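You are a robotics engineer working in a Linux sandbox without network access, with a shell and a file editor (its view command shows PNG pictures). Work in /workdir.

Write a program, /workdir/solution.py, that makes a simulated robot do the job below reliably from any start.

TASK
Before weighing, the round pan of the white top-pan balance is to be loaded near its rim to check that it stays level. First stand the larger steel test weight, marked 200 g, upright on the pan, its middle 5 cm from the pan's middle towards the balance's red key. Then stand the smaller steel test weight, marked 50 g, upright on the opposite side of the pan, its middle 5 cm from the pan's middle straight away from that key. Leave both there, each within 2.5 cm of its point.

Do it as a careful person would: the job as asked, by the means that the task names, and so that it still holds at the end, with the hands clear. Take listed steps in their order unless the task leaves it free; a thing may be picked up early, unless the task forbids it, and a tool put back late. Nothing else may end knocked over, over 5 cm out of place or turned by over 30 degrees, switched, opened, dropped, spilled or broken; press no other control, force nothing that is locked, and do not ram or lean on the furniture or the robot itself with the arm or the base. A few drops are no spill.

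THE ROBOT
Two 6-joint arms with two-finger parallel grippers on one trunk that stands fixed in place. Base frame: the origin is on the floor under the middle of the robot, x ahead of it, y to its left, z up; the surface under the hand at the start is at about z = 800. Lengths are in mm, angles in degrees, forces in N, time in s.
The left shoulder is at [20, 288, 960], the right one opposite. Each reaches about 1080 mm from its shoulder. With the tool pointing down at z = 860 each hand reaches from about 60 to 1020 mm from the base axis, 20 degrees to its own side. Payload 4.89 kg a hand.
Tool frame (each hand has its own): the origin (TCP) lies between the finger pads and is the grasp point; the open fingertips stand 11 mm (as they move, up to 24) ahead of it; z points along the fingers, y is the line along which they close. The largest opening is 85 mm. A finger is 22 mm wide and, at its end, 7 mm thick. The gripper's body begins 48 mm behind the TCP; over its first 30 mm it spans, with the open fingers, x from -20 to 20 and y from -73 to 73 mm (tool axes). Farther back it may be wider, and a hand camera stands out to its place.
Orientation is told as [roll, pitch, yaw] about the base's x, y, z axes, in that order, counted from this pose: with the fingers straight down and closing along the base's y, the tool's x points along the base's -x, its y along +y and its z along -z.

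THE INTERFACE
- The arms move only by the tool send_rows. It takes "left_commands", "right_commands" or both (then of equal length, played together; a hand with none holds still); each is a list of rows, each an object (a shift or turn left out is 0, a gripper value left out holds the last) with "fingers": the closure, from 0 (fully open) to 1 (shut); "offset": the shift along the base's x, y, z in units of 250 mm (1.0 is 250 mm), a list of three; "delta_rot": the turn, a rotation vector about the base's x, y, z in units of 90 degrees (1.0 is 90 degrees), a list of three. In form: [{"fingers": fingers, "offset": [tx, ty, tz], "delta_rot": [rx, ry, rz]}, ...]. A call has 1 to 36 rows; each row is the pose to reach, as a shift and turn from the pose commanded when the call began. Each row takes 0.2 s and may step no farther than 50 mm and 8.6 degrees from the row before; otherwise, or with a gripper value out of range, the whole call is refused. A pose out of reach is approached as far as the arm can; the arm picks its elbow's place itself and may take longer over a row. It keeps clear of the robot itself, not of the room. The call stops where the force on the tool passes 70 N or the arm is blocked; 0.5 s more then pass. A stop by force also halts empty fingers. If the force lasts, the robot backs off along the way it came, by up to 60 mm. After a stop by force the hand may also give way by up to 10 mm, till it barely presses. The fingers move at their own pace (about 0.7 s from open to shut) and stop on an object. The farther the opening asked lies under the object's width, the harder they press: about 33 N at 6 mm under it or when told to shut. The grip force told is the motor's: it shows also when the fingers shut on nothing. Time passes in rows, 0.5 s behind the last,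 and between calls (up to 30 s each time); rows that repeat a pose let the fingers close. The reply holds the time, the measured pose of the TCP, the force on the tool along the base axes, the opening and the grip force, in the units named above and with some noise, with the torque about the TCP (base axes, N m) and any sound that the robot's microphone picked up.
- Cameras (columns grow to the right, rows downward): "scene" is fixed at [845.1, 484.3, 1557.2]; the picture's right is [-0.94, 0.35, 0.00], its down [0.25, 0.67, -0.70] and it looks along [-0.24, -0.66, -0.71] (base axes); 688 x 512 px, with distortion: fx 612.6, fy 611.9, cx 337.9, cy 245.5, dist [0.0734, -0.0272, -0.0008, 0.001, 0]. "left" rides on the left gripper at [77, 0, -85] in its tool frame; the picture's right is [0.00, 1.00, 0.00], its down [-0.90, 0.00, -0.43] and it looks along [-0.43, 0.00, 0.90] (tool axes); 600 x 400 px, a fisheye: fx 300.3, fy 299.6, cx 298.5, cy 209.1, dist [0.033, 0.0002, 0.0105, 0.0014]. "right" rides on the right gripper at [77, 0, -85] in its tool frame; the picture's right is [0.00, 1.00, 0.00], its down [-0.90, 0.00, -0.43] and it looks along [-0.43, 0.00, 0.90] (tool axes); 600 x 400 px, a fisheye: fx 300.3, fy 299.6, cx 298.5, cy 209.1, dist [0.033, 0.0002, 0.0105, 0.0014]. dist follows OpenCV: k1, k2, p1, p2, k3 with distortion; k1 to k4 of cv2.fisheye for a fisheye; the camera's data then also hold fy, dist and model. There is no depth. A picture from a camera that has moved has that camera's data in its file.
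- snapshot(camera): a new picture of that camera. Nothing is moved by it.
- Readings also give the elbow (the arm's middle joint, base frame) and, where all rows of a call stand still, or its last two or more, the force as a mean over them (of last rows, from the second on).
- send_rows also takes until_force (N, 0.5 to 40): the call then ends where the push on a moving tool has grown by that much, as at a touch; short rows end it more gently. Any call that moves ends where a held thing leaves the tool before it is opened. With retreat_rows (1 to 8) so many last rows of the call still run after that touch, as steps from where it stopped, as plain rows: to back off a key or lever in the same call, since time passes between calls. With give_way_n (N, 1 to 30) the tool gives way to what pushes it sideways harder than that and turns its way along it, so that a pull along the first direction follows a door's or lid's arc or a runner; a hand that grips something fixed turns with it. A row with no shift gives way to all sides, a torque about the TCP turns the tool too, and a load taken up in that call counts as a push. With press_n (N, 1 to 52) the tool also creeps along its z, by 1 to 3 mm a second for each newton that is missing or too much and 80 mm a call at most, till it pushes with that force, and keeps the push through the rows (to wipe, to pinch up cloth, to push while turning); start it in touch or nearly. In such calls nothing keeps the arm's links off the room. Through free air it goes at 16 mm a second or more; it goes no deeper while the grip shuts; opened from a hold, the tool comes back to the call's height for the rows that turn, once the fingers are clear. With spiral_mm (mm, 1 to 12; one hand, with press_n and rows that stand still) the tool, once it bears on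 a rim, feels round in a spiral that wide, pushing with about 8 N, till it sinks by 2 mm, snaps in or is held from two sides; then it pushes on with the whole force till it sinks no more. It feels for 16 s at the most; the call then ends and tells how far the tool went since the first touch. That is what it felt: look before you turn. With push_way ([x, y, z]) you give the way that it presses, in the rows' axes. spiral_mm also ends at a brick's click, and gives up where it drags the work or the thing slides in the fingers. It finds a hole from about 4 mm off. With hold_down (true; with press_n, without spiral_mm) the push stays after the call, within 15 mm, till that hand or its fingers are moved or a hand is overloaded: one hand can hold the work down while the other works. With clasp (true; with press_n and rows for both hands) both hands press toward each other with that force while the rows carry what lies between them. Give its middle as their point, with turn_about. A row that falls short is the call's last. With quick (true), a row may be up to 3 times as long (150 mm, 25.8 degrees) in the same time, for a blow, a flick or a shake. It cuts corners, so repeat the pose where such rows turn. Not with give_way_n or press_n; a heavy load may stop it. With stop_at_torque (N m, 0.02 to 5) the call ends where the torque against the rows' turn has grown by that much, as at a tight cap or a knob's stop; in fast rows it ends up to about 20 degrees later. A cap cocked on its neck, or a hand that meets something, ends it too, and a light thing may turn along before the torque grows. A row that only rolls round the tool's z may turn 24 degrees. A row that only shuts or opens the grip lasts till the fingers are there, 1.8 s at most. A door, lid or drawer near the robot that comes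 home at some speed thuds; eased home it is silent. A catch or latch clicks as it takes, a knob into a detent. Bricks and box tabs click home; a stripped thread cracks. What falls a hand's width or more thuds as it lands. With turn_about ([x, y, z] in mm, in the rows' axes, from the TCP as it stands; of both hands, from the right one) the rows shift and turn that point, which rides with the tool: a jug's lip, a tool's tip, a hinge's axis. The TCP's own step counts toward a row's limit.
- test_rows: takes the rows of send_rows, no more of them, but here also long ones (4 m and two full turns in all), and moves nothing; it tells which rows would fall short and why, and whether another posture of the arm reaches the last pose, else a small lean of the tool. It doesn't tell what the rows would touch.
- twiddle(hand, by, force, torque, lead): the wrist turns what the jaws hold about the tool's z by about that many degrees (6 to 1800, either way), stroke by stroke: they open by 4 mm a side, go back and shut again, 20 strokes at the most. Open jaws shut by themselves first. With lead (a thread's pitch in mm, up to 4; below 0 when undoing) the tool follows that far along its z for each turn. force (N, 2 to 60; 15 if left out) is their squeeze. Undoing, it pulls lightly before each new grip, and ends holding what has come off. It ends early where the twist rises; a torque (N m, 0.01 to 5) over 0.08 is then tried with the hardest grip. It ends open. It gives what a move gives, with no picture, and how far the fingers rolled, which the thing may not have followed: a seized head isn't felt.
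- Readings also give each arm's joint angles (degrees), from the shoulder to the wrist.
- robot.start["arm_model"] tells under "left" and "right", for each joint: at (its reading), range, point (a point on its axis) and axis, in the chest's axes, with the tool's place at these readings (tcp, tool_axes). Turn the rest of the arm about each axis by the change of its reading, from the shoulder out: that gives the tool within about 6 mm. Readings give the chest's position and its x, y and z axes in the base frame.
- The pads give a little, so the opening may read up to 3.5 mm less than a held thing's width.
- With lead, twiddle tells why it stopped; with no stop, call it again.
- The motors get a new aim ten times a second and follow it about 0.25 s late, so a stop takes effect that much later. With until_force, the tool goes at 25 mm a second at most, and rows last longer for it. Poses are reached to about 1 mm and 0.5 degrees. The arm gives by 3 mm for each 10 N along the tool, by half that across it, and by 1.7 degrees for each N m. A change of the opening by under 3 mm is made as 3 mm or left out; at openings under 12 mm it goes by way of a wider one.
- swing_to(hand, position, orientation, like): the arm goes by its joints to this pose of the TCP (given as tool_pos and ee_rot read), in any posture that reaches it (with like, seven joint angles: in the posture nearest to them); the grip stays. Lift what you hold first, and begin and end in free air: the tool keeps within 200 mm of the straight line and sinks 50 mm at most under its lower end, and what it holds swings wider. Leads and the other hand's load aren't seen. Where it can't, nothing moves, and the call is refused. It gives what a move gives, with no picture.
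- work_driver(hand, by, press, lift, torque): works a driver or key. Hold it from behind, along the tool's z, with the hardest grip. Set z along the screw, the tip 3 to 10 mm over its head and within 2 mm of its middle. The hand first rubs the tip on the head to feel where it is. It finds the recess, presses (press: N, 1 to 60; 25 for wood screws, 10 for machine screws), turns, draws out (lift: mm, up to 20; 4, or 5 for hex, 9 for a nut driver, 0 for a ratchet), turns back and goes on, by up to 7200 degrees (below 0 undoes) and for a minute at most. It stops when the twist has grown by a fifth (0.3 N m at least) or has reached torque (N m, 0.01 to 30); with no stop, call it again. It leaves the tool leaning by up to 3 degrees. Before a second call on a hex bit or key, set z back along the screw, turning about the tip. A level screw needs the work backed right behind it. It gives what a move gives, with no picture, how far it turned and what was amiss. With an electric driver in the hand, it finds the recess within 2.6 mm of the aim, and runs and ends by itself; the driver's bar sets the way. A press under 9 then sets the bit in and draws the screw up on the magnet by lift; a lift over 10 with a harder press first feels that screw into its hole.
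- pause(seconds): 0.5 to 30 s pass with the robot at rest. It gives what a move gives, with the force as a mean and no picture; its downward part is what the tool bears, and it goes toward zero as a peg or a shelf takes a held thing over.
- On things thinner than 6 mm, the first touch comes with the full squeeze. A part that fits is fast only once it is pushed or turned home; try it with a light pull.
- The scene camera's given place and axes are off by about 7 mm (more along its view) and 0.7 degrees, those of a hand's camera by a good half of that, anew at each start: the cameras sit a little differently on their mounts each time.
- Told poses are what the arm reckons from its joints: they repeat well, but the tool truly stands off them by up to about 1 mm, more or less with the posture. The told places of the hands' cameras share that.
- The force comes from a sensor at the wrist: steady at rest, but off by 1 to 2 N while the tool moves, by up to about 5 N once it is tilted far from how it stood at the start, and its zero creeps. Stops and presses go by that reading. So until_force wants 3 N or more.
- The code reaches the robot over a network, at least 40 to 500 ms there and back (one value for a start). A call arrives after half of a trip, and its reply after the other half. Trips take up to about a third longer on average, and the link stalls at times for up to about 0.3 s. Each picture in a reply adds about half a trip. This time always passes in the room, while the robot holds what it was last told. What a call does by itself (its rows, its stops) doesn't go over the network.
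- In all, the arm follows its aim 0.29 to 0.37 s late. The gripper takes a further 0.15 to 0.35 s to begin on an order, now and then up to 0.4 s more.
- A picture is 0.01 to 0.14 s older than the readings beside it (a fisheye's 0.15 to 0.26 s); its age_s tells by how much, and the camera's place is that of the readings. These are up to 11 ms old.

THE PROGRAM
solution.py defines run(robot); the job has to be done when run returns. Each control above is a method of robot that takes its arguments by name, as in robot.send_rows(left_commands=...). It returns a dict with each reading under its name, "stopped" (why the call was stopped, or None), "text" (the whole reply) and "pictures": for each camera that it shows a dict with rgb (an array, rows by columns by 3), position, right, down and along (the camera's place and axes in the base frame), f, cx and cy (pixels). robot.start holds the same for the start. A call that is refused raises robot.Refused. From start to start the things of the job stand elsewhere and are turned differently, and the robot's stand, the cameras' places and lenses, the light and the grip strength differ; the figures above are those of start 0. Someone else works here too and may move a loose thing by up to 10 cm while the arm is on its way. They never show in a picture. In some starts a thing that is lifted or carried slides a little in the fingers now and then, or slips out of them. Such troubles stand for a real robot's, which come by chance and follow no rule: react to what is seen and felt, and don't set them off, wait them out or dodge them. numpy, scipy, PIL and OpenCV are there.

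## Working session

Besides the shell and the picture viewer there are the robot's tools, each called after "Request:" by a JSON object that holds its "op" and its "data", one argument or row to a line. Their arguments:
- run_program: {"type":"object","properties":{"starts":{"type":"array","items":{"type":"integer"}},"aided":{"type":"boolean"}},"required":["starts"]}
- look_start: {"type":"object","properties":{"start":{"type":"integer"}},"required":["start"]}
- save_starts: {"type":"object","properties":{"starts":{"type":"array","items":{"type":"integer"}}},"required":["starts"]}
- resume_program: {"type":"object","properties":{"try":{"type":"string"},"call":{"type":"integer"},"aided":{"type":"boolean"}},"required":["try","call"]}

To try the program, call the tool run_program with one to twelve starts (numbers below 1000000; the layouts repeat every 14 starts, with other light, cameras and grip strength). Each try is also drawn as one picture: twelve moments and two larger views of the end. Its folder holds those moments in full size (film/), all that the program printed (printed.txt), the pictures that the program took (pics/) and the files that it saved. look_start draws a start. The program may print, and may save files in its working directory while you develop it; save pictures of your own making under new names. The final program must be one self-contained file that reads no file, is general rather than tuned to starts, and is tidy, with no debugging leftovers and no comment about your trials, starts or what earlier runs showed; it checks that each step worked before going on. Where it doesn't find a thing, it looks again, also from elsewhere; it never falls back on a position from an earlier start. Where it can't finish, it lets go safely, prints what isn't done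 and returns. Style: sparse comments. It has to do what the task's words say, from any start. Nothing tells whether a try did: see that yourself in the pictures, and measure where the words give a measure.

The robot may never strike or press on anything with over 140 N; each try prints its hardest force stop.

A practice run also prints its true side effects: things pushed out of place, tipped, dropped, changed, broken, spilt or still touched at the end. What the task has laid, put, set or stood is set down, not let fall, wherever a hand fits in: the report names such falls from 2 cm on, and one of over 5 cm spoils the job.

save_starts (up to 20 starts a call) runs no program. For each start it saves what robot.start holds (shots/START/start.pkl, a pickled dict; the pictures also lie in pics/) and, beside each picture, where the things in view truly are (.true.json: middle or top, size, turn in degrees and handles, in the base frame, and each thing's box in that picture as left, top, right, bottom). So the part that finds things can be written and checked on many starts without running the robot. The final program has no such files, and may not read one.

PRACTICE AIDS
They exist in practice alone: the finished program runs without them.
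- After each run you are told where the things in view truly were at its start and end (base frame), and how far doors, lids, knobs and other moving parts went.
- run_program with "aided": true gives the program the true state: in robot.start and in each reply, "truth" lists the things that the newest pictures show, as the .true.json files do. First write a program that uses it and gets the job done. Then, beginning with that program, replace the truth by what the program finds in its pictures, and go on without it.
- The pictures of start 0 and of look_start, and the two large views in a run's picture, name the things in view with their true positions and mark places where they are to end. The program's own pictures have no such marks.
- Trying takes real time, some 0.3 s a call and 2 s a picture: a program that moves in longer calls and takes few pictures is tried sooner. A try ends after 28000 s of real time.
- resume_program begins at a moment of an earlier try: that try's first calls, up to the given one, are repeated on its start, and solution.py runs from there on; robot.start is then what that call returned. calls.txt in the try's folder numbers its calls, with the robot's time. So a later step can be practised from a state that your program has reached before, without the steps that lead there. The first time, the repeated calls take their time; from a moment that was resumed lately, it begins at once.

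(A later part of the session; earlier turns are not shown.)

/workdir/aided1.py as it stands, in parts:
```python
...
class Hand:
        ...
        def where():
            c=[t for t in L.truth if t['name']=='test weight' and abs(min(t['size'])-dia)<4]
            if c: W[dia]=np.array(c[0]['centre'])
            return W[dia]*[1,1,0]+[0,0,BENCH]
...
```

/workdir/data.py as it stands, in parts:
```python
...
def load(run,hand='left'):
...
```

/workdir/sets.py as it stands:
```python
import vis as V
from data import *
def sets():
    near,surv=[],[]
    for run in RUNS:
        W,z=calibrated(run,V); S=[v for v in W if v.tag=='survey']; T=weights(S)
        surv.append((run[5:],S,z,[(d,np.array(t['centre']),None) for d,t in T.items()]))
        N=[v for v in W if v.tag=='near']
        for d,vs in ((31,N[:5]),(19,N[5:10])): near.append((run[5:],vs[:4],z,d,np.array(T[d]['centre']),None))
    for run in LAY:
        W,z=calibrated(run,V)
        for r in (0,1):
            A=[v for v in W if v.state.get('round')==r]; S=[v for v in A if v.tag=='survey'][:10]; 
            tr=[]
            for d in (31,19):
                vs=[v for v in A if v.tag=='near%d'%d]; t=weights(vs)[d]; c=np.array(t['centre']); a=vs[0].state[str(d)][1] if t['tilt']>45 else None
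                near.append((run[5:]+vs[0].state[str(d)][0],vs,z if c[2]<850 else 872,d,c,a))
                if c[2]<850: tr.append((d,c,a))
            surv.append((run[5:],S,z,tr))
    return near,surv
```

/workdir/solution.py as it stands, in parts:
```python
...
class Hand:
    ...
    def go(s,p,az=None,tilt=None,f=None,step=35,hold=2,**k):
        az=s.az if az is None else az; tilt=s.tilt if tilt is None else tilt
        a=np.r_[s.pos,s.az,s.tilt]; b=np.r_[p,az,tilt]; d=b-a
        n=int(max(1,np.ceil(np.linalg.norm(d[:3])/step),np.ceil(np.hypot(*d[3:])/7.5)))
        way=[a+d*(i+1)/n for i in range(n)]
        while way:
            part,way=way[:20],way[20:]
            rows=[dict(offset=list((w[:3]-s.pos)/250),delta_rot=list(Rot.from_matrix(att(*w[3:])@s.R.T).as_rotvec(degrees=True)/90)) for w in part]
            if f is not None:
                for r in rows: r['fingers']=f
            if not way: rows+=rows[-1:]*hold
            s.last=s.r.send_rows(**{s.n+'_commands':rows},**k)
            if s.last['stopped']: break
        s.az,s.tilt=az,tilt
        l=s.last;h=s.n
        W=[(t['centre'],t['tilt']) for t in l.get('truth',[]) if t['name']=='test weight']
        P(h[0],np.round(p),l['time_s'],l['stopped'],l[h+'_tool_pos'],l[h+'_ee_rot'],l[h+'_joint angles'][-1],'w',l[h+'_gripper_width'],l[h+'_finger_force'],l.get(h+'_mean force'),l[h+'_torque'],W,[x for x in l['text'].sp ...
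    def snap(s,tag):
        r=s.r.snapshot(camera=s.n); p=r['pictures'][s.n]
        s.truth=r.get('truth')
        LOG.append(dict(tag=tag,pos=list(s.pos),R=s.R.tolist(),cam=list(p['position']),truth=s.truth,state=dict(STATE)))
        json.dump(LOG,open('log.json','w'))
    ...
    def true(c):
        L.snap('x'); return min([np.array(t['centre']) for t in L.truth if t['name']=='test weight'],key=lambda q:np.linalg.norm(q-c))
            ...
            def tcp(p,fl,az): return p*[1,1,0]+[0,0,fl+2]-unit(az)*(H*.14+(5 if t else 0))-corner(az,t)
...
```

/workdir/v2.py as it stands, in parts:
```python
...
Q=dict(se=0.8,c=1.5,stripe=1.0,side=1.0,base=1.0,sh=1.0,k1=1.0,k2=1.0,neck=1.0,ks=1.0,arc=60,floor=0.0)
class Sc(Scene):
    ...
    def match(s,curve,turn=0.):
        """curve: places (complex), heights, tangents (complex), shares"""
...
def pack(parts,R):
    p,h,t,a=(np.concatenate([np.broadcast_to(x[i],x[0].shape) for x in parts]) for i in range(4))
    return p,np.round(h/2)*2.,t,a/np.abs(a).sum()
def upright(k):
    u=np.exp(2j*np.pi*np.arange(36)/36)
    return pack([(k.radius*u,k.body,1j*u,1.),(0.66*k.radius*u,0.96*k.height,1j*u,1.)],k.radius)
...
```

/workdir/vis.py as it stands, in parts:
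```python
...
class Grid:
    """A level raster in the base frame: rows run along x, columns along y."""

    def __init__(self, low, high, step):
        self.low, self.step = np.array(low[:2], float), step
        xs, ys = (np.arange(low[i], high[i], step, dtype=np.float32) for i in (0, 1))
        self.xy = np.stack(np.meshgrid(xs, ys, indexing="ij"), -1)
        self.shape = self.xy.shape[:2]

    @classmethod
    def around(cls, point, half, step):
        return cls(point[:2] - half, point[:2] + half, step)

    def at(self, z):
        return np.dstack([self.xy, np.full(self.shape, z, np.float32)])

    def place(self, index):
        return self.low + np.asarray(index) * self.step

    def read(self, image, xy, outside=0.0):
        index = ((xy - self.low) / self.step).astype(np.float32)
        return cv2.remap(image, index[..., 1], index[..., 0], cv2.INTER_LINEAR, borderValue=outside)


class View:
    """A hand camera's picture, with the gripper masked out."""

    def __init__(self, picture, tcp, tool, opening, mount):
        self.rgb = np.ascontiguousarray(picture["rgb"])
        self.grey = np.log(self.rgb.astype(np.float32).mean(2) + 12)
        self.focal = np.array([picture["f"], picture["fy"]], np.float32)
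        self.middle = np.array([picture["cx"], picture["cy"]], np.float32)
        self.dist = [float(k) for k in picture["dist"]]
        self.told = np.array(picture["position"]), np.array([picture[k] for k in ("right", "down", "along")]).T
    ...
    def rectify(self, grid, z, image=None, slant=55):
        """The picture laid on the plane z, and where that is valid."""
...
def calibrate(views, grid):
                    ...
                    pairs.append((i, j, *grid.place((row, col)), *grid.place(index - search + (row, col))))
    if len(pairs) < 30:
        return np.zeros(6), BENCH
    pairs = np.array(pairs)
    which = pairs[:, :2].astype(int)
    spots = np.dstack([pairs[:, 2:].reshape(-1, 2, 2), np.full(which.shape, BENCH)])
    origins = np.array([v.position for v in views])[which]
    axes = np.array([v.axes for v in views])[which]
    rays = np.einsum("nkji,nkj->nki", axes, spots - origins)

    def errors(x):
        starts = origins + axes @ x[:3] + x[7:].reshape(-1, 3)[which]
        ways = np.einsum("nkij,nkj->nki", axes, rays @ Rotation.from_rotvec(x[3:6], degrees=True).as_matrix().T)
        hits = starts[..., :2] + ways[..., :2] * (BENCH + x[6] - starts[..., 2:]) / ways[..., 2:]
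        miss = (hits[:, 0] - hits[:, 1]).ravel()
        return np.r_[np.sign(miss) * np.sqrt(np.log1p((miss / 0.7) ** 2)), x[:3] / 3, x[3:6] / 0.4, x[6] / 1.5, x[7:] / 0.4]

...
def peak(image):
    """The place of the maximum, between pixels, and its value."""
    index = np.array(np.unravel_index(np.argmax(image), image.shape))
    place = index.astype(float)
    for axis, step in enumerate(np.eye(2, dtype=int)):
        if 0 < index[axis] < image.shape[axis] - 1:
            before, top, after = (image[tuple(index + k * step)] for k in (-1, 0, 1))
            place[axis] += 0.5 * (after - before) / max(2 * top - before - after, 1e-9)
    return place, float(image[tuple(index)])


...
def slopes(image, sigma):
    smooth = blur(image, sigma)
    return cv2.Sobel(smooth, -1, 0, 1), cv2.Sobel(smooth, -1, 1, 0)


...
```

View /tmp/a.png

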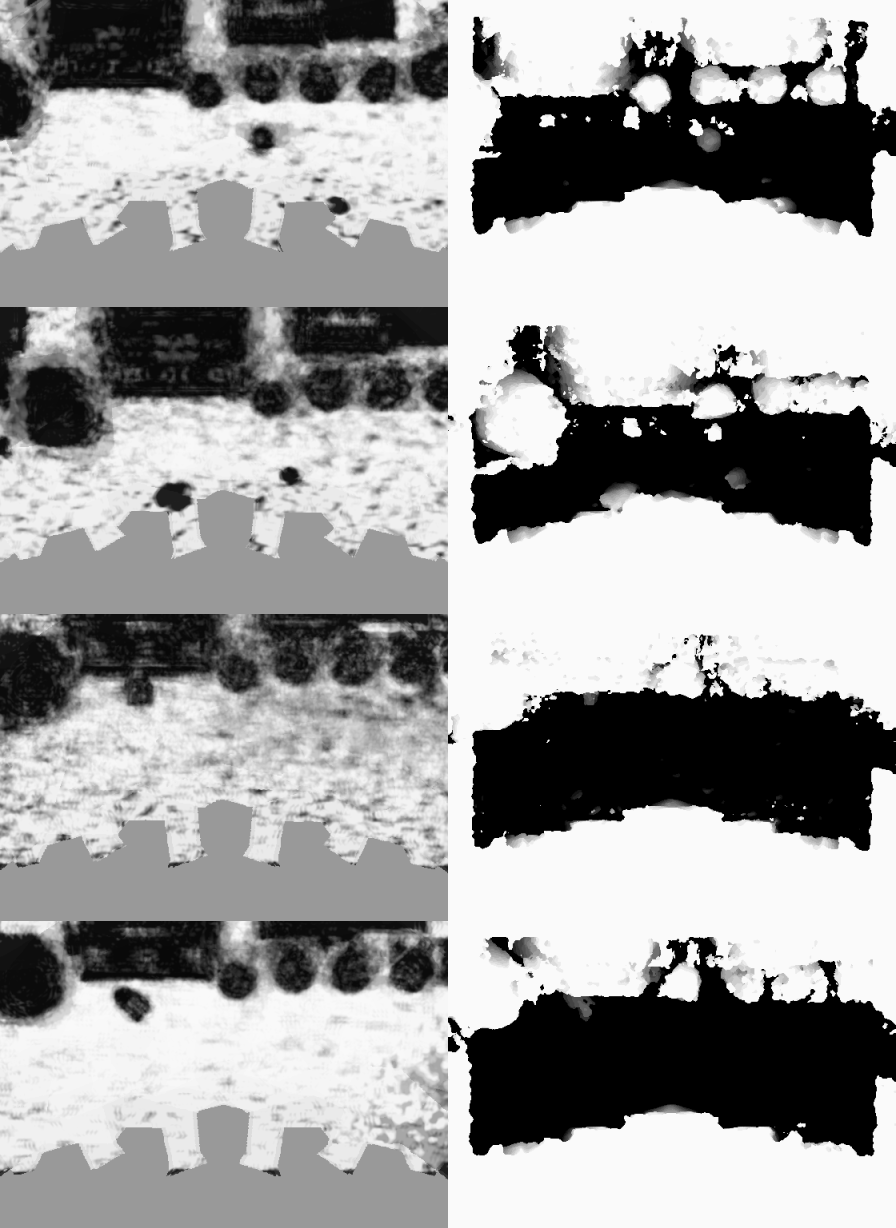

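```bash
cd /workdir
cat > t_a.py <<'E'
import vis as V,v2,time,sys,pickle
from data import *
from sets import sets
near,surv=sets()
for a in sys.argv[1:]: k,v=a.split('='); v2.Q[k]=float(v)
K={31:V.LARGE,19:V.SMALL}
def parts(k):
    R,B=k.radius,k.body
    f=np.radians(np.linspace(-75,75,7)); u=np.linspace(-.42,.42,6)*B
    st=v2.pack([(u+1j*R*np.sin(a),R+R*np.cos(a),1+0j,1.) for a in f],R)
    f=np.radians(np.linspace(-60,60,11))
    ends=[v2.pack([(s*B/2+1j*R*np.sin(f),R+R*np.cos(f),1j,1.)],R) for s in(-1,1)]
    return st,ends
rows=[]
for ni,(name,vs,z,d,c,ang) in enumerate(near):
    if ang is None and ni%3: continue
    sc=v2.Sc(vs,V.Grid.around(c+[.3,-.4,0],70,0.8),z)
    dist=np.linalg.norm(sc.grid.xy-c[:2],axis=2); nr=dist<22; far=(dist>35)&(dist<55); out=[]
    for kd in (d,50-d):
        e=sc.match(v2.upright(K[kd])); st,ends=parts(K[kd]); best=0
        for a in range(0,180,10):
            A,B,C=(np.maximum(sc.match(x,a),0) for x in (st,*ends)); best=np.maximum(best,np.cbrt(A*B*C))
        out+=[e[nr].max(),best[nr].max(),e[far].max(),best[far].max()]
    flat,valid=vs[-1].rectify(sc.grid,z); gx,gy=V.slopes(flat,1)
    print(f'{name[4:]:13}',d,'u' if ang is None else 'l','own up %.2f ly %.2f far %.2f %.2f | other up %.2f ly %.2f far %.2f %.2f'%tuple(out),'g %.3f'%(np.median(np.hypot(gx,gy)[valid])/.8))
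E
python t_a.py floor=0.01; python - <<'E'
import json,glob
for t in json.load(open(glob.glob('/workdir/shots/0/pics/*scene.true.json')[0])) if 0 else []: pass
f=glob.glob('/workdir/shots/0/**/*scene*.true.json',recursive=True)[0]; d=json.load(open(f))
for t in (d if isinstance(d,list) else d['things']): print(t['name'],t.get('centre') or t.get('top'),t.get('size'))
E
```

```text
start0        31 u own up 0.53 ly 0.15 far 0.10 0.12 | other up 0.22 ly 0.18 far 0.11 0.13 g 0.183
start1        19 u own up 0.37 ly 0.16 far 0.13 0.10 | other up 0.13 ly 0.12 far 0.10 0.09 g 0.164
start3        31 u own up 0.51 ly 0.15 far 0.14 0.17 | other up 0.21 ly 0.14 far 0.17 0.23 g 0.145
start4        19 u own up 0.41 ly 0.17 far 0.11 0.11 | other up 0.11 ly 0.11 far 0.08 0.13 g 0.164
start6        31 u own up 0.54 ly 0.20 far 0.10 0.12 | other up 0.21 ly 0.22 far 0.12 0.12 g 0.179
start7        19 u own up 0.42 ly 0.20 far 0.09 0.09 | other up 0.13 ly 0.11 far 0.13 0.10 g 0.160
start9        31 u own up 0.50 ly 0.16 far 0.10 0.13 | other up 0.21 ly 0.15 far 0.10 0.12 g 0.174
start10       19 u own up 0.39 ly 0.20 far 0.12 0.13 | other up 0.14 ly 0.11 far 0.10 0.10 g 0.138
start12       31 u own up 0.52 ly 0.16 far 0.08 0.11 | other up 0.19 ly 0.20 far 0.11 0.12 g 0.128
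start13       19 u own up 0.45 ly 0.21 far 0.10 0.10 | other up 0.12 ly 0.12 far 0.08 0.13 g 0.140
start11front  31 l own up 0.12 ly 0.42 far 0.30 0.16 | other up 0.23 ly 0.16 far 0.29 0.13 g 0.232
start11pan    19 l own up 0.17 ly 0.48 far 0.12 0.05 | other up 0.18 ly 0.24 far 0.15 0.09 g 0.107
start11free   31 l own up 0.21 ly 0.29 far 0.10 0.11 | other up 0.21 ly 0.13 far 0.14 0.14 g 0.171
start11glass  19 l own up 0.14 ly 0.30 far 0.18 0.11 | other up 0.18 ly 0.19 far 0.26 0.12 g 0.175
start13pan    31 l own up 0.16 ly 0.38 far 0.13 0.09 | other up 0.30 ly 0.14 far 0.17 0.09 g 0.132
start13front  19 l own up 0.18 ly 0.34 far 0.15 0.08 | other up 0.12 ly 0.14 far 0.14 0.09 g 0.224
start13glass  31 l own up 0.11 ly 0.30 far 0.16 0.09 | other up 0.21 ly 0.13 far 0.12 0.10 g 0.177
start13free   19 l own up 0.15 ly 0.35 far 0.09 0.10 | other up 0.12 ly 0.13 far 0.08 0.10 g 0.159
start2free    31 l own up 0.18 ly 0.29 far 0.09 0.12 | other up 0.25 ly 0.19 far 0.09 0.10 g 0.185
start2pan     19 l own up 0.21 ly 0.52 far 0.11 0.11 | other up 0.19 ly 0.22 far 0.11 0.08 g 0.099
start2front   31 l own up 0.23 ly 0.50 far 0.29 0.12 | other up 0.31 ly 0.22 far 0.15 0.09 g 0.244
start2glass   19 l own up 0.16 ly 0.33 far 0.14 0.10 | other up 0.14 ly 0.19 far 0.18 0.11 g 0.179
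start5front   31 l own up 0.14 ly 0.43 far 0.10 0.10 | other up 0.20 ly 0.14 far 0.13 0.10 g 0.221
start5pan     19 l own up 0.20 ly 0.45 far 0.12 0.07 | other up 0.16 ly 0.17 far 0.14 0.09 g 0.070
start5free    31 l own up 0.16 ly 0.35 far 0.12 0.13 | other up 0.20 ly 0.14 far 0.11 0.12 g 0.183
start5glass   19 l own up 0.24 ly 0.36 far 0.11 0.09 | other up 0.15 ly 0.14 far 0.14 0.10 g 0.176
start6free    31 l own up 0.17 ly 0.25 far 0.10 0.10 | other up 0.28 ly 0.20 far 0.11 0.13 g 0.184
start6pan     19 l own up 0.26 ly 0.44 far 0.11 0.12 | other up 0.14 ly 0.19 far 0.11 0.10 g 0.102
start6front   31 l own up 0.18 ly 0.35 far 0.24 0.12 | other up 0.27 ly 0.18 far 0.13 0.09 g 0.252
start6glass   19 l own up 0.13 ly 0.33 far 0.16 0.10 | other up 0.13 ly 0.15 far 0.20 0.12 g 0.181
start8free    31 l own up 0.14 ly 0.30 far 0.10 0.14 | other up 0.17 ly 0.12 far 0.11 0.15 g 0.173
start8front   19 l own up 0.16 ly 0.26 far 0.28 0.13 | other up 0.12 ly 0.15 far 0.32 0.14 g 0.219
start8pan     31 l own up 0.23 ly 0.40 far 0.11 0.11 | other up 0.29 ly 0.14 far 0.23 0.13 g 0.082
start8glass   19 l own up 0.15 ly 0.27 far 0.14 0.09 | other up 0.14 ly 0.17 far 0.19 0.15 g 0.175
test weight [560.0, -128.0, 822.0] [31.0, 31.0, 45.0]
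top pan balance pan [820.0, 100.0, 872.0] [110.0, 110.0]
test weight [456.0, -245.0, 814.0] [19.0, 19.0, 28.0]
sample bottle cap [635.0, -40.0, 897.0] [36.0, 36.0, 18.0]
top pan balance tare key [661.0, 100.0, 839.0] None
top pan balance power key [661.0, 165.0, 839.0] None
top pan balance cal key [661.0, 35.0, 839.0] None
mortar [610.0, 270.0, 832.0] [120.0, 114.0, 63.0]
sample bottle [635.0, -40.0, 851.0] [52.0, 52.0, 103.0]
acidity meter electrode holder [804.0, -283.0, 1052.0] None
glass beaker [645.0, -310.0, 836.0] [52.0, 52.0, 72.0]
glass beaker [645.0, -220.0, 836.0] [52.0, 52.0, 72.0]
top pan balance [780.0, 100.0, 836.0] [200.0, 280.0, 72.0]
glass beaker [660.0, -400.0, 847.0] [70.0, 70.0, 95.0]
glass beaker [645.0, -130.0, 836.0] [52.0, 52.0, 72.0]
tag printer print key [740.0, 385.0, 890.0] None
```

```bash
cd /workdir && cat > /tmp/s.py <<'E'
import re,sys,numpy as np
for s in (1,4,7,10,12):
    print('start',s)
    prev=None
    for l in open(f'runs/004_start{s}/out.txt'):
        m=re.match(r"l \[.*?\] ([\d.]+) (.*?) (\[.*?\]) (\[.*?\]) \S+ w (\S+) (\S+) .*?(\[\(.*\)\]|\[\]) \[",l)
        if not m: continue
        t,st,p,_,w,f,W=m.groups(); p=np.array(eval(p)); W=eval(W); w=float(w)
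        if w<35:
            W.sort(key=lambda q:np.linalg.norm(np.array(q[0])-p))
            d=(np.array(W[0][0])-p).round().astype(int).tolist() if W else None
            print('  ',t,p.round().astype(int).tolist(),w,d,W[0][1] if W else '',st[:28] if st!='None' else '',end=';')
            if w<5: print(); 
    print()
E
python /tmp/s.py | cut -c1-1500
```

```text
start 1
   62.1 [412, -99, 829] 30.4 [7, 0, -7] 0 ;   64.5 [412, -99, 849] 30.4 [6, 0, -7] 0 ;   67.3 [412, 81, 848] 30.4 [6, 0, -6] 0 ;   69.8 [550, 83, 849] 30.4 [6, 1, -8] 0 ;   71.9 [580, 81, 924] 30.4 [7, 1, -8] 1 ;   75.0 [767, 70, 921] 30.4 [6, 0, -10] 0 ;   77.0 [767, 69, 907] 30.4 [6, 0, -9] 1 ;   78.8 [767, 69, 904] 30.4 [7, 0, -10] 0 stopped in row 5 (left hand);   107.5 [365, 41, 829] 19.2 [7, 0, -15] 0 ;   109.9 [365, 41, 849] 19.2 [7, 0, -15] 0 ;   111.5 [365, 82, 850] 19.2 [7, 0, -14] 0 ;   113.7 [516, 82, 848] 0.0 [-51, -2, -34] 0 stopped in row 7 (left hand);
   115.7 [580, 82, 925] 0.0 [-115, -2, -111] 0 ;
   118.5 [710, 25, 921] 0.0 [64, 44, -27] 0 ;
   120.4 [780, 15, 923] 0.0 [-6, 54, -29] 0 ;
   122.5 [859, 32, 921] 0.0 [-85, 37, -27] 0 ;
   124.4 [859, 31, 907] 0.0 [-85, 38, -13] 0 ;
   127.4 [859, 30, 898] 0.0 [-85, 39, -4] 0 stopped in row 8 (left hand);

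start 4
   70.4 [556, 5, 830] 30.3 [7, 0, -8] 0 ;   73.0 [556, 7, 849] 30.3 [7, 0, -8] 0 ;   74.7 [550, 5, 849] 30.3 [6, 0, -7] 0 ;   77.0 [550, 82, 850] 30.3 [1, 0, -28] 0 ;   78.7 [580, 82, 924] 0.0 [28, 11, -108] 92 stopped in row 5 (left hand);
   82.3 [767, 69, 921] 0.0 [-160, 24, -106] 90 ;
   84.8 [766, 68, 906] 0.0 [-160, 25, -91] 90 ;
   87.7 [767, 70, 898] 0.0 [-160, 24, -83] 90 stopped in row 7 (left hand);
   120.5 [446, -58, 829] 19.2 [7, 0, -15] 0 ;   123.2 [446, -58, 849] 19.2 [7, 0, -15] 0 ;   125.8 [446, 82, 849] 19.2 [7, 0, -15] 1 ;   128.3 [550, 82, 849] 19.2 [7, 1, -15] 1 ;   130.5 [580, 82, 924] 19.2 [6, 1, -15] 0 ;   133.9 [710, 26, 922] 19.2 [7, 0, -15] 0 ;   135.9 [780, 15, 922] 19.2 [7, 1, -15] 1 ;   138.2 [859, 31, 921] 19.2 [7, 1, -15] 0 ;   140.6 [859, 31, 907] 19.2 [7, 1, -15] 1 ;   143.1 [859, 31, 901] 19.2 [7, 1, -15] 0 stopped in row 8 (left hand);
start 7
   56.5 [447, -143, 830] 30.5 [7, 0, -8] 0 ;   58.4 [447, -143, 848] 30.5 [7, 0, -7] 0 ;   61.1 [447, 32, 849] 30.5 [7, 0, -7] 0 ;   63.7 [600, 32, 849] 30.5 [8, 0, -7] 0 ;   65.7 [630, 32, 924] 30.5 [7, 0, -8] 0 ;   68.6 [817, 19, 921] 30.5 [7, 1, -7] 0 ;   70.3 [817, 18, 907] 30.5 [7, 1, -7] 0 ;   72.4 [817, 19, 901] 30.5 [7, 1, -7] 0 stopped in row 8 (left hand);   98.1 [620, -279, 829] 19.2 [7, 1, -15] 0 ;   100.2 [620, -278, 849] 19.2 [7, 0, -15] 1 ;   101.6 [600, -277, 849] 19.2 [7, 0, -15] 1 ;   105.0 [600, 32, 850] 0.0 [42, -84, -40] 90 stopped in row 15 (left hand;
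   107.0 [630, 32, 924] 0.0 [23, -114, -114] 90 ;
   109.5 [759, -25, 922] 0.0 [65, 45, -28] 0 ;
   111.2 [830, -35, 922] 0.0 [-6, 55, -28] 0 ;
   113.2 [909, -18, 921] 0.0 [-85, 38, -27] 0 ;
   114.9 [910, -19, 907] 0.0 [-86, 39, -13] 0 ;
   117.3 [910, -19, 898] 0.0 [-86, 39, -4] 0 ;

start 10
   72.4 [552, -173, 829] 30.4 [7, 0, -7] 0 ;   75.0 [552, -173, 848] 30.4 [7, 0, -7] 0 ;   78.7 [552, 82, 849] 30.4 [6, 0, -7] 0 ;   81.0 [650, 82, 849] 30.4 [7, 0, -7] 0 ;   83.2 [680, 81, 924] 30.4 [6, 1, -7] 0 ;   86.9 [867, 70, 921] 30.4 [6, 0, -7] 0 ;   89.3 [866, 69, 911] 30.4 [8, 1, -17] 0 ;   91.0 [866, 69, 911] 30.4 [8, 1, -17] 0 stopped in row 4 (left hand);   124.8 [456, -311, 830] 19.2 [8, 0, -16] 0 ;   127.5 [456, -311, 848] 19.2 [7, 0, -15] 0 ;   129.5 [457, -181, 849] 0.0 [17, -55, -35] 0 stopped in row 6 (left hand);
   133.7 [650, 82, 849] 0.0 [224, -13, 45] 0 ;
   135.9 [679, 82, 924] 0.0 [195, -13, -30] 0 ;
   139.2 [810, 24, 922] 0.0 [64, 45, -28] 0 ;
   141.2 [881, 16, 922] 0.0 [-7, 53, -28] 0 ;
   143.4 [959, 30, 921] 0.0 [-85, 39, -27] 0 ;
   145.9 [959, 32, 908] 0.0 [-85, 38, -14] 0 ;
   148.6 [959, 32, 898] 0.0 [-85, 38, -4] 0 ;

start 12
   65.2 [451, -92, 829] 30.4 [7, 0, -7] 0 ;   67.8 [451, -93, 849] 30.8 [6, 1, -24] 0 ;   70.9 [450, 132, 850] 30.8 [7, 0, -24] 0 ;   73.0 [550, 132, 849] 30.8 [6, 0, -24] 0 ;   75.1 [579, 132, 924] 30.8 [7, 1, -23] 0 ;   78.5 [768, 119, 921] 30.8 [6, 1, -24] 0 ;   80.6 [767, 118, 918] 30.8 [7, 1, -24] 0 ;   81.5 [767, 118, 918] 30.8 [7, 1, -23] 1 stopped in row 1 (left hand);   111.7 [348, -35, 829] 19.3 [6, 1, -15] 0 ;   114.3 [347, -35, 849] 19.3 [6, 0, -15] 0 ;   117.0 [347, 131, 849] 19.3 [7, 0, -15] 0 ;   119.1 [506, 133, 849] 0.0 [-72, 16, -39] 90 stopped in row 8 (left hand);
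   121.5 [580, 132, 924] 0.0 [-146, 17, -114] 90 ;
   124.4 [710, 75, 921] 0.0 [63, 45, -27] 0 ;
   126.3 [780, 65, 922] 0.0 [-7, 55, -28] 0 ;
   128.4 [860, 81, 921] 0.0 [-86, 39, -27] 0 ;
   130.6 [859, 81, 907] 0.0 [-86, 39, -13] 0 ;
   133.1 [859, 81, 898] 0.0 [-86, 39, -4] 0 ;
```

```bash
cd /workdir && cat > core.py <<'E'
"""Stands the 200 g and the 50 g test weight on opposite sides of the balance's pan.

The left hand does the work and finds everything with its own camera. Lengths are in mm and angles in degrees.
A pose is [x, y, z, azimuth, tilt]: the fingers point down, leaning by the tilt towards the azimuth.
"""
from dataclasses import dataclass
from itertools import combinations, product

import cv2
import numpy as np
from scipy.ndimage import distance_transform_edt
from scipy.optimize import least_squares
from scipy.spatial.transform import Rotation

BENCH = 800.0
TALLEST = 115.0       # of the loose things on the bench
TRAVEL = 160.0        # height of the TCP over the bench between places
GOAL_OFFSET = 50.0
GOAL_TOLERANCE = 14.0
CLEARANCE = 22.0      # under a carried weight
TIP_GAP = 2.5         # between the fingertips and what the weight rests on
SPARE_OPENING = 18.0
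SQUEEZE = 5.0
FULL_OPENING = 85.0
FINGER_WIDTH = 22.0
ROUNDS = 16
UP = np.array([0.0, 0.0, 1.0])


class Setback(Exception):
    """A step did not work; the hand is empty and the round is to begin again."""


# Geometry

def heading(azimuth):
    return np.array([np.cos(np.radians(azimuth)), np.sin(np.radians(azimuth)), 0.0])


def attitude(azimuth, tilt):
    ahead, sin, cos = heading(azimuth), np.sin(np.radians(tilt)), np.cos(np.radians(tilt))
    return np.array([cos * ahead + sin * UP, [ahead[1], -ahead[0], 0], sin * ahead - cos * UP]).T


def wrapped(angle):
    return (angle + 180) % 360 - 180


def raised(pose, by):
    return pose + [0, 0, by, 0, 0]


def gap(a, b):
    return float(np.linalg.norm(a[:2] - b[:2]))


def steps(poses, stride, turn=7.0):
    """The way through the poses, without the first, in steps no longer than the stride and the turn."""
    way = []
    for a, b in zip(poses, poses[1:]):
        count = max(np.linalg.norm((b - a)[:3]) / stride, np.linalg.norm((b - a)[3:]) / turn, 1)
        way += list(np.linspace(a, b, int(np.ceil(count)) + 1)[1:])
    return way


def fingertips(opening):
    return np.interp(opening, (19, 31, 45, 85), (24.3, 23.6, 22.0, 11.0))


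def hand_shape(opening):
    """Points on the fingers, the gripper's body, the wrist and the camera, in the tool frame."""
    tip, half = fingertips(opening), opening / 2
    slices = [(tip - back, 11, np.array([half + 2, half + thick])) for back, thick in ((0, 7), (12, 7), (24, 10), (36, 18))]
    slices += [(-30, 18, np.linspace(half, max(half + 30, 55), 4))]
    slices += [(z, 20, np.linspace(0, max(half + 30, 63), 6)) for z in (-48, -75)]
    points = [(x, side * y, z) for z, width, ys in slices for x in (-width, 0, width) for y in ys for side in (-1, 1)]
    ring = [heading(angle) for angle in range(0, 360, 30)]
    for x, z, radius in ((0, -85, 42), (0, -115, 45), (0, -150, 45), (0, -190, 60), (0, -240, 70),
                         (77, -70, 22), (77, -100, 25)):
        points += [radius * way + (x, 0, z) for way in ring]
    return np.array(points)


@dataclass(frozen=True)
class Kind:
    """A test weight's shape: a cylinder with a neck and a knob."""
    name: str
    radius: float
    height: float

    @property
    def body(self):
        return 0.72 * self.height

    def upright_edges(self):
        """Edge curves as (level places, heights, tangents), with complex numbers for level vectors."""
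        ring = np.exp(2j * np.pi * np.arange(36) / 36)
        return [(self.radius * ring, self.body, 1j * ring), (0.66 * self.radius * ring, 0.96 * self.height, 1j * ring)]

    def lying_edges(self):
        """The lengthwise streaks of light on the body, and its two ends."""
        along, over = np.meshgrid(np.linspace(-0.42, 0.42, 6) * self.body, np.radians(np.linspace(-75, 75, 7)))
        arc = np.radians(np.linspace(-60, 60, 11))
        return [(x + 1j * self.radius * np.sin(angle), self.radius * (1 + np.cos(angle)), tangent)
                for x, angle, tangent in ((along.ravel(), over.ravel(), 1), (-self.body / 2, arc, 1j), (self.body / 2, arc, 1j))]


LARGE, SMALL = Kind("200 g", 15.2, 45.0), Kind("50 g", 9.6, 28.3)


@dataclass
class Weight:
    """A weight as seen: the middle of its body, and for a lying one the azimuth that its knob points to."""
    kind: Kind
    place: np.ndarray
    floor: float
    knob: float = None
    score: float = 0.0

    @property
    def upright(self):
        return self.knob is None

    @property
    def middle(self):
        return np.r_[self.place, self.floor + (self.kind.body / 2 if self.upright else self.kind.radius)]

    def shape(self):
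        kind = self.kind
        frame = np.eye(3) if self.upright else attitude(self.knob, 90)
        rings = ((0, 1), (kind.body / 2, 1), (kind.body, 1), (kind.height, 0.66))
        local = [share * kind.radius * heading(angle) + (level - kind.body / 2) * UP
                 for level, share in rings for angle in range(0, 360, 30)]
        return self.middle + np.array(local) @ frame.T


@dataclass
class Balance:
    """The middle of the pan's top and the red key; the housing's shape is laid out from these."""
    pan: np.ndarray
    key: np.ndarray
    RADIUS, STEP, HALF_WIDTH, BACK, TOP_END, FRONT, FRONT_DROP = 80.0, 12.0, 100.0, -100.0, 120.0, 180.0, 44.0
    KEY_DISTANCE, KEY_DROP, KEY_BEARING, LANE = 172.0, 31.0, 22.2, 32.0

    @property
    def key_azimuth(self):
        way = self.key - self.pan
        return np.degrees(np.arctan2(way[1], way[0]))

    @property
    def facing(self):
        """The azimuth of someone who stands before the balance and faces it."""
        return wrapped(self.key_azimuth + self.KEY_BEARING + 180)

    @property
    def axes(self):
        return np.array([-heading(self.facing)[:2], heading(self.facing + 90)[:2]])

    def local(self, xy):
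        """How far towards the front, and how far to the left of the pan's middle."""
        return np.moveaxis((xy - self.pan[:2]) @ self.axes.T, -1, 0)

    def covers(self, xy, margin=0.0):
        front, left = self.local(xy)
        return (np.abs(left) < self.HALF_WIDTH + margin) & (front > self.BACK - margin) & (front < self.FRONT + margin)

    def top(self, xy):
        front, left = self.local(xy)
        housing = np.interp(front, (self.TOP_END, self.FRONT), (self.STEP, self.FRONT_DROP))
        return self.pan[2] - np.where(np.hypot(front, left) < self.RADIUS, 0, housing)

    def goal(self, kind):
        return self.pan[:2] + (GOAL_OFFSET if kind is LARGE else -GOAL_OFFSET) * heading(self.key_azimuth)[:2]

    def lane(self, place):
        """The way from the bench to a place on the balance: over its low front and between two keys."""
        front, left = self.local(place)
        side = np.copysign(self.LANE, left)
        return self.pan[:2] + np.array([[self.FRONT + 45, side], [front + 35, side]]) @ self.axes


# Seeing

def blur(image, sigma):
    return cv2.GaussianBlur(image, (0, 0), sigma)


def slopes(image, sigma):
    smooth = blur(image, sigma)
    return cv2.Sobel(smooth, -1, 0, 1), cv2.Sobel(smooth, -1, 1, 0)


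def peak(image):
    """The place of the maximum, between pixels, and its value."""
    index = np.array(np.unravel_index(np.argmax(image), image.shape))
    place = index.astype(float)
    for axis, step in enumerate(np.eye(2, dtype=int)):
        if 0 < index[axis] < image.shape[axis] - 1:
            before, top, after = (image[tuple(index + k * step)] for k in (-1, 0, 1))
            place[axis] += 0.5 * (after - before) / max(2 * top - before - after, 1e-9)
    return place, float(image[tuple(index)])


class Grid:
    """A level raster in the base frame: rows run along x, columns along y."""

    def __init__(self, low, high, step):
        self.low, self.step = np.array(low[:2], float), step
        xs, ys = (np.arange(low[i], high[i], step, dtype=np.float32) for i in (0, 1))
        self.xy = np.stack(np.meshgrid(xs, ys, indexing="ij"), -1)
        self.shape = self.xy.shape[:2]

    @classmethod
    def around(cls, point, half, step):
        return cls(point[:2] - half, point[:2] + half, step)

    def at(self, z):
        return np.dstack([self.xy, np.full(self.shape, z, np.float32)])

    def place(self, index):
        return self.low + np.asarray(index) * self.step

    def distance(self, point):
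        return np.linalg.norm(self.xy - point[:2], axis=-1)

    def disc(self, radius):
        half = int(radius / self.step)
        return (np.hypot(*np.mgrid[-half:half + 1, -half:half + 1]) <= radius / self.step).astype(np.uint8)

    def read(self, image, xy, outside=0.0):
        index = np.atleast_3d((xy - self.low) / self.step).astype(np.float32).reshape(-1, xy.shape[-2], 2)
        return cv2.remap(image, index[..., 1], index[..., 0], cv2.INTER_LINEAR, borderValue=outside)


class View:
    """A hand camera's picture, with the gripper masked out."""

    def __init__(self, picture, tcp, tool, opening, mount):
        self.colour = np.log(picture["rgb"].astype(np.float32) + 12)
        self.grey = np.log(picture["rgb"].astype(np.float32).mean(2) + 12)
        self.focal = np.array([picture["f"], picture["fy"]], np.float32)
        self.middle = np.array([picture["cx"], picture["cy"]], np.float32)
        self.dist = [float(k) for k in picture["dist"]]
        self.told = np.array(picture["position"]), np.array([picture[k] for k in ("right", "down", "along")]).T
        self.correct(mount)
        self.clear = np.zeros(self.grey.shape, np.float32)
        self.clear[3:-3, 3:-3] = 1
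        inner = opening / 2 - 4
        boxes = (((-15, 15), (inner, inner + 22), (-30, fingertips(opening) + 4)),
                 ((-24, 24), (inner, 85), (-70, -12)), ((-30, 30), (0, 85), (-75, -42)))
        for side, box in product((-1, 1), boxes):
            corners = tcp + (np.array(list(product(*box))) * (1, side, 1)) @ tool.T
            cv2.fillConvexPoly(self.clear, cv2.convexHull(self.project(corners).astype(np.int32)), 0)

    def correct(self, mount):
        position, axes = self.told
        self.position = position + axes @ mount[:3]
        self.axes = axes @ Rotation.from_rotvec(mount[3:], degrees=True).as_matrix()

    def project(self, points):
        local = (points - self.position.astype(np.float32)).astype(np.float32) @ self.axes.astype(np.float32)
        radius = np.hypot(local[..., 0], local[..., 1]) + 1e-6
        angle = np.minimum(np.arctan2(radius, local[..., 2]), 1.5)
        k1, k2, k3, k4 = self.dist
        a2 = angle * angle
        bent = angle * (1 + a2 * (k1 + a2 * (k2 + a2 * (k3 + a2 * k4))))
        return local[..., :2] * (bent / radius)[..., None] * self.focal + self.middle

    def sample(self, points, image=None, slant=55):
        """The picture's values at a sheet of points, and where these are in plain and steep enough view."""
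        pixels = self.project(points)
        values = cv2.remap(self.grey if image is None else image, pixels, None, cv2.INTER_CUBIC,
                           borderMode=cv2.BORDER_REPLICATE)
        rays = self.position.astype(np.float32) - points
        steep = np.hypot(rays[..., 0], rays[..., 1]) < rays[..., 2] * np.tan(np.radians(slant))
        return values, (cv2.remap(self.clear, pixels, None, cv2.INTER_LINEAR) > 0.99) & steep


def grain_pairs(views, grid):
    """Patches of the bench that two views show: the views' numbers and where each puts the patch."""
    size, search = int(20 / grid.step), int(15 / grid.step)
    reach = size + search
    grains, inner = [], []
    for view in views:
        flat, valid = view.sample(grid.at(BENCH))
        grains.append(blur(flat, 1.2 / grid.step) - blur(flat, 5 / grid.step))
        inner.append(cv2.erode(valid.astype(np.uint8), np.ones((2 * reach + 1,) * 2), borderValue=0))
    pairs = []
    for row, col in product(*(range(0, length, 3 * size) for length in grid.shape)):
        for i, j in combinations([i for i, mask in enumerate(inner) if mask[row, col]], 2):
            patch = grains[i][row - size:row + size + 1, col - size:col + size + 1]
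            area = grains[j][row - reach:row + reach + 1, col - reach:col + reach + 1]
            index, best = peak(cv2.matchTemplate(area, patch, cv2.TM_CCOEFF_NORMED))
            if best > 0.7 and np.abs(index - search).max() < search - 1:
                pairs.append((i, j, *grid.place((row, col)), *grid.place(index - search + (row, col))))
    return np.array(pairs)


def calibrate(views, grid):
    """The camera's offset on its mount and the bench's height that make the views agree."""
    pairs = grain_pairs(views, grid)
    if len(pairs) < 30:
        return np.zeros(6), BENCH
    which = pairs[:, :2].astype(int)
    spots = np.dstack([pairs[:, 2:].reshape(-1, 2, 2), np.full(which.shape, BENCH)])
    origins = np.array([view.position for view in views])[which]
    axes = np.array([view.axes for view in views])[which]
    rays = np.einsum("nkji,nkj->nki", axes, spots - origins)

    def errors(x):
        shift, turn, rise, each = x[:3], x[3:6], x[6], x[7:]
        starts = origins + axes @ shift + each.reshape(-1, 3)[which]
        ways = np.einsum("nkij,nkj->nki", axes, rays @ Rotation.from_rotvec(turn, degrees=True).as_matrix().T)
        hits = starts[..., :2] + ways[..., :2] * (BENCH + rise - starts[..., 2:]) / ways[..., 2:]
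        miss = (hits[:, 0] - hits[:, 1]).ravel()
        return np.r_[np.sign(miss) * np.sqrt(np.log1p((miss / 0.7) ** 2)), shift / 3, turn / 0.4, rise / 1.5, each / 0.4]

    x = least_squares(errors, np.zeros(7 + 3 * len(views)), max_nfev=30).x
    return x[:6], BENCH + x[6]


class Edges:
    """Finds shapes by the edges that several views agree on at the shapes' own heights."""

    def __init__(self, views, grid, slant=55):
        self.views, self.grid, self.slant, self.planes = views, grid, slant, {}

    def plane(self, z):
        """The mean edge direction on a level plane, as a complex number of twice its angle."""
        if z not in self.planes:
            total, count = np.zeros(self.grid.shape, np.complex64), np.zeros(self.grid.shape, np.float32)
            points = self.grid.at(z)
            for view in self.views:
                flat, valid = view.sample(points, slant=self.slant)
                if valid.any():
                    gx, gy = slopes(flat, max(0.8 / self.grid.step, 0.6))
                    power = gx * gx + gy * gy
                    usual = 1.5 * np.median(power[valid]) + 0.01 * self.grid.step ** 2
                    total += (gy - 1j * gx) ** 2 * (valid / (power + usual))
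                    count += valid
            self.planes[z] = total / (count + 0.5)
        return self.planes[z]

    def match(self, curves, floor, turn=0.0):
        """For each place, how well all the curves are followed by edges (0 to 1)."""
        spin = np.exp(1j * np.radians(turn))
        rows, cols = self.grid.shape
        score = np.ones(self.grid.shape, np.float32)
        for curve in curves:
            places, heights, tangents = np.broadcast_arrays(*curve)
            shifts = places * spin / self.grid.step
            pad, levels = int(np.abs(shifts).max()) + 1, np.round(heights / 2) * 2
            total = np.zeros(self.grid.shape, np.complex64)
            for level in np.unique(levels):
                plane = np.pad(self.plane(floor + level), pad)
                for shift, tangent in zip(shifts[levels == level], tangents[levels == level] * spin):
                    row, col = pad + round(shift.real), pad + round(shift.imag)
                    total += plane[row:row + rows, col:col + cols] * np.complex64(np.conj(tangent) ** 2)
            score *= np.maximum(total.real / len(shifts), 0) ** (1 / len(curves))
        return score

    def best(self, kind, floor, allowed, turns):
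        """The best fit of a weight in the allowed places; a turn of None is upright, others lie along that azimuth."""
        fits = []
        for turn in turns:
            curves = kind.upright_edges() if turn is None else kind.lying_edges()
            index, score = peak(self.match(curves, floor, turn or 0.0) * allowed)
            fits.append(Weight(kind, self.grid.place(index), floor, turn, score))
        return max(fits, key=lambda fit: fit.score)

    def knob_contrast(self, weight, azimuth):
        """The play of light across the axis just beyond one end of a lying weight's body."""
        kind = weight.kind
        along, across = np.mgrid[0.41:0.67:14j, -0.6:0.6:9j]
        points = (weight.middle + along[..., None] * kind.height * heading(azimuth)
                  + kind.radius * (across[..., None] * heading(azimuth + 90) + 0.45 * UP))
        sheets = [sheet for sheet, valid in (view.sample(points) for view in self.views) if valid.all()]
        return np.mean([np.abs(s[:, 4:] - 2 * s[:, 2:-2] + s[:, :-4]).mean() for s in sheets] or [0.0])

    def weights(self, floors):
        """The weights that are surely seen on the given floors, each a height and the places where it lies."""
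        fits = [self.best(kind, floor, allowed, turns) for kind in (LARGE, SMALL) for floor, allowed in floors
                for turns in ([None], range(0, 180, 6))]
        found = {}
        for fit in sorted(fits, key=lambda fit: -fit.score):
            taken = any(gap(fit.place, other.place) < other.kind.height * 0.7 for other in found.values())
            if fit.kind in found or taken or fit.score < (0.28 if fit.upright else 0.2):
                continue
            if not fit.upright:
                fit.knob = max((fit.knob, fit.knob + 180), key=lambda end: self.knob_contrast(fit, end))
            found[fit.kind] = fit
        return found


def find_balance(views, grid, heights):
    """The pan by its round rim, and the red key nearest to it."""
    edges = Edges(views, grid, slant=68)
    ring = np.exp(2j * np.pi * np.arange(120) / 120)
    rim = [(Balance.RADIUS * half, 0.0, 1j * half) for half in (ring[:60], ring[60:])]
    index, score, z = max(((*peak(edges.match(rim, z)), z) for z in heights), key=lambda fit: fit[1])
    if score < 0.2:
        return None
    pan = np.r_[grid.place(index), z]
    near = Grid.around(pan, Balance.KEY_DISTANCE + 30, 1.5)
    total, count = np.zeros(near.shape, np.float32), np.zeros(near.shape, np.float32)
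    for view in views:
        tint = view.colour - np.median(view.colour, axis=(0, 1))
        red, valid = view.sample(near.at(z - Balance.KEY_DROP), tint[..., 0] - tint[..., 1:].max(2), slant=68)
        total += red * valid
        count += valid
    redness = blur(total / (count + 0.5), 4 / near.step)
    index, score = peak(redness * (np.abs(near.distance(pan) - Balance.KEY_DISTANCE) < 22))
    return Balance(pan, np.r_[near.place(index), z - Balance.KEY_DROP]) if score > 0.2 else None


class Terrain:
    """How high things stand on the bench: space is empty where the bench's grain is seen through it."""
    MARGINS = (0, 4, 10, 20)

    def __init__(self, views, grid, bench, balance):
        self.grid, self.bench, self.balance = grid, bench, balance
        seen = list(zip(views, self.grain_seen(views)))
        self.empty = self.emptiness(seen, 10)
        standing = cv2.morphologyEx((self.empty < 0.55).astype(np.uint8), cv2.MORPH_OPEN, grid.disc(6)) > 0
        self.bare = cv2.morphologyEx((~standing).astype(np.uint8), cv2.MORPH_OPEN, grid.disc(6)) > 0
        wide = cv2.morphologyEx(self.bare.astype(np.uint8), cv2.MORPH_OPEN, grid.disc(15)) > 0
        off_bench = ~np.maximum.accumulate(wide, axis=0) & wide.any(0)
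        standing = ~self.bare & ~off_bench & ~balance.covers(grid.xy, 5)
        unknown = distance_transform_edt(standing) * grid.step
        self.things = np.zeros(grid.shape, np.float32)
        for level in np.arange(25, TALLEST + 1, 15):
            self.things[standing] = level
            standing &= self.emptiness(seen, level) < 0.6
        self.things += np.clip(2 * (unknown - 45), 0, 200).astype(np.float32)
        self.maps = {}

    def grain_seen(self, views):
        """For each view, how surely it shows the bench itself (0 to 1; NaN where it can't tell)."""
        window, points = 2.5 / self.grid.step, self.grid.at(self.bench)
        fields = []
        for view in views:
            flat, valid = view.sample(points)
            gx, gy = slopes(flat - blur(flat, 2 * window), 1 / self.grid.step)
            scale = np.median(np.hypot(gx, gy)[valid]) + 1e-6 if valid.any() else 1
            fields.append((gx / scale, gy / scale, valid))
        best = np.full((len(views),) + self.grid.shape, np.nan, np.float32)
        for i, j in combinations(range(len(views)), 2):
            base = (views[j].position - views[i].position)[:2]
            if 55 < np.linalg.norm(base) < 300:
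                ux, uy = (base / np.linalg.norm(base)).tolist()
                a, b = (ux * fields[k][0] + uy * fields[k][1] for k in (i, j))
                alike = 2 * blur(a * b, window) / (blur(a * a + b * b, window) + 0.1)
                alike[~(fields[i][2] & fields[j][2])] = np.nan
                best[i], best[j] = np.fmax(best[i], alike), np.fmax(best[j], alike)
        return np.clip((best - 0.45) / 0.4, 0, 1)

    def emptiness(self, seen, height):
        rays = []
        for view, grain in seen:
            eye, drop = view.position[:2], view.position[2] - self.bench
            rays.append(self.grid.read(grain, eye + (self.grid.xy - eye) * drop / (drop - height), np.nan))
        return ((np.nansum(rays, 0) + 0.1) / (np.isfinite(rays).sum(0) + 0.3)).astype(np.float32)

    def lay_out(self, taken, others):
        """Makes the height maps, each wider by a margin: without the weight to be taken, with the other ones."""
        things = self.things.copy()
        for point in taken.shape():
            things[self.grid.distance(point) < 10] = 0
        things[self.grid.distance(taken.place) < taken.kind.radius] = 0
        tops = np.where(self.balance.covers(self.grid.xy), self.balance.top(self.grid.xy), self.bench + things)
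        for other in others:
            points = other.shape()
            reach = np.linalg.norm(points[:, :2] - other.place, axis=1).max()
            tops[self.grid.distance(other.place) < reach] = points[:, 2].max()
        self.maps = {margin: cv2.dilate(tops.astype(np.float32), self.grid.disc(margin)) for margin in self.MARGINS}

    def lowest(self, poses, shape, margin):
        """For each pose, the least height of the TCP at which the shape stays clear."""
        points = np.array([shape @ attitude(*pose[3:]).T + (*pose[:2], 0) for pose in poses])
        return (self.grid.read(self.maps[margin], points[..., :2], self.bench + TALLEST) - points[..., 2]).max(1)

    def tightness(self, pose, shape):
        """A cost that is 0 with room to spare and 100 or more where the shape would touch something."""
        depths = [self.lowest([pose], shape, margin)[0] - pose[2] for margin in self.MARGINS]
        return sum(cost for depth, cost in zip(depths, (100 + depths[0], 25, 10, 3)) if depth > 0)

    def free_spots(self, near):
        """Places on the bench with much room around them, the best first."""
        room = distance_transform_edt(self.bare) * self.grid.step
        merit = 4 * np.minimum(room, 100) - self.grid.distance(near)
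        merit[room < 45] = -np.inf
        for _ in range(4):
            index = np.unravel_index(np.argmax(merit), merit.shape)
            if np.isfinite(merit[index]):
                yield self.grid.place(index)
                merit[self.grid.distance(self.grid.place(index)) < 70] = -np.inf

    def likely_places(self, views, kind):
        """Where the survey shows something like this weight with bare bench beside it, the likeliest first."""
        edges = Edges(views, self.grid)
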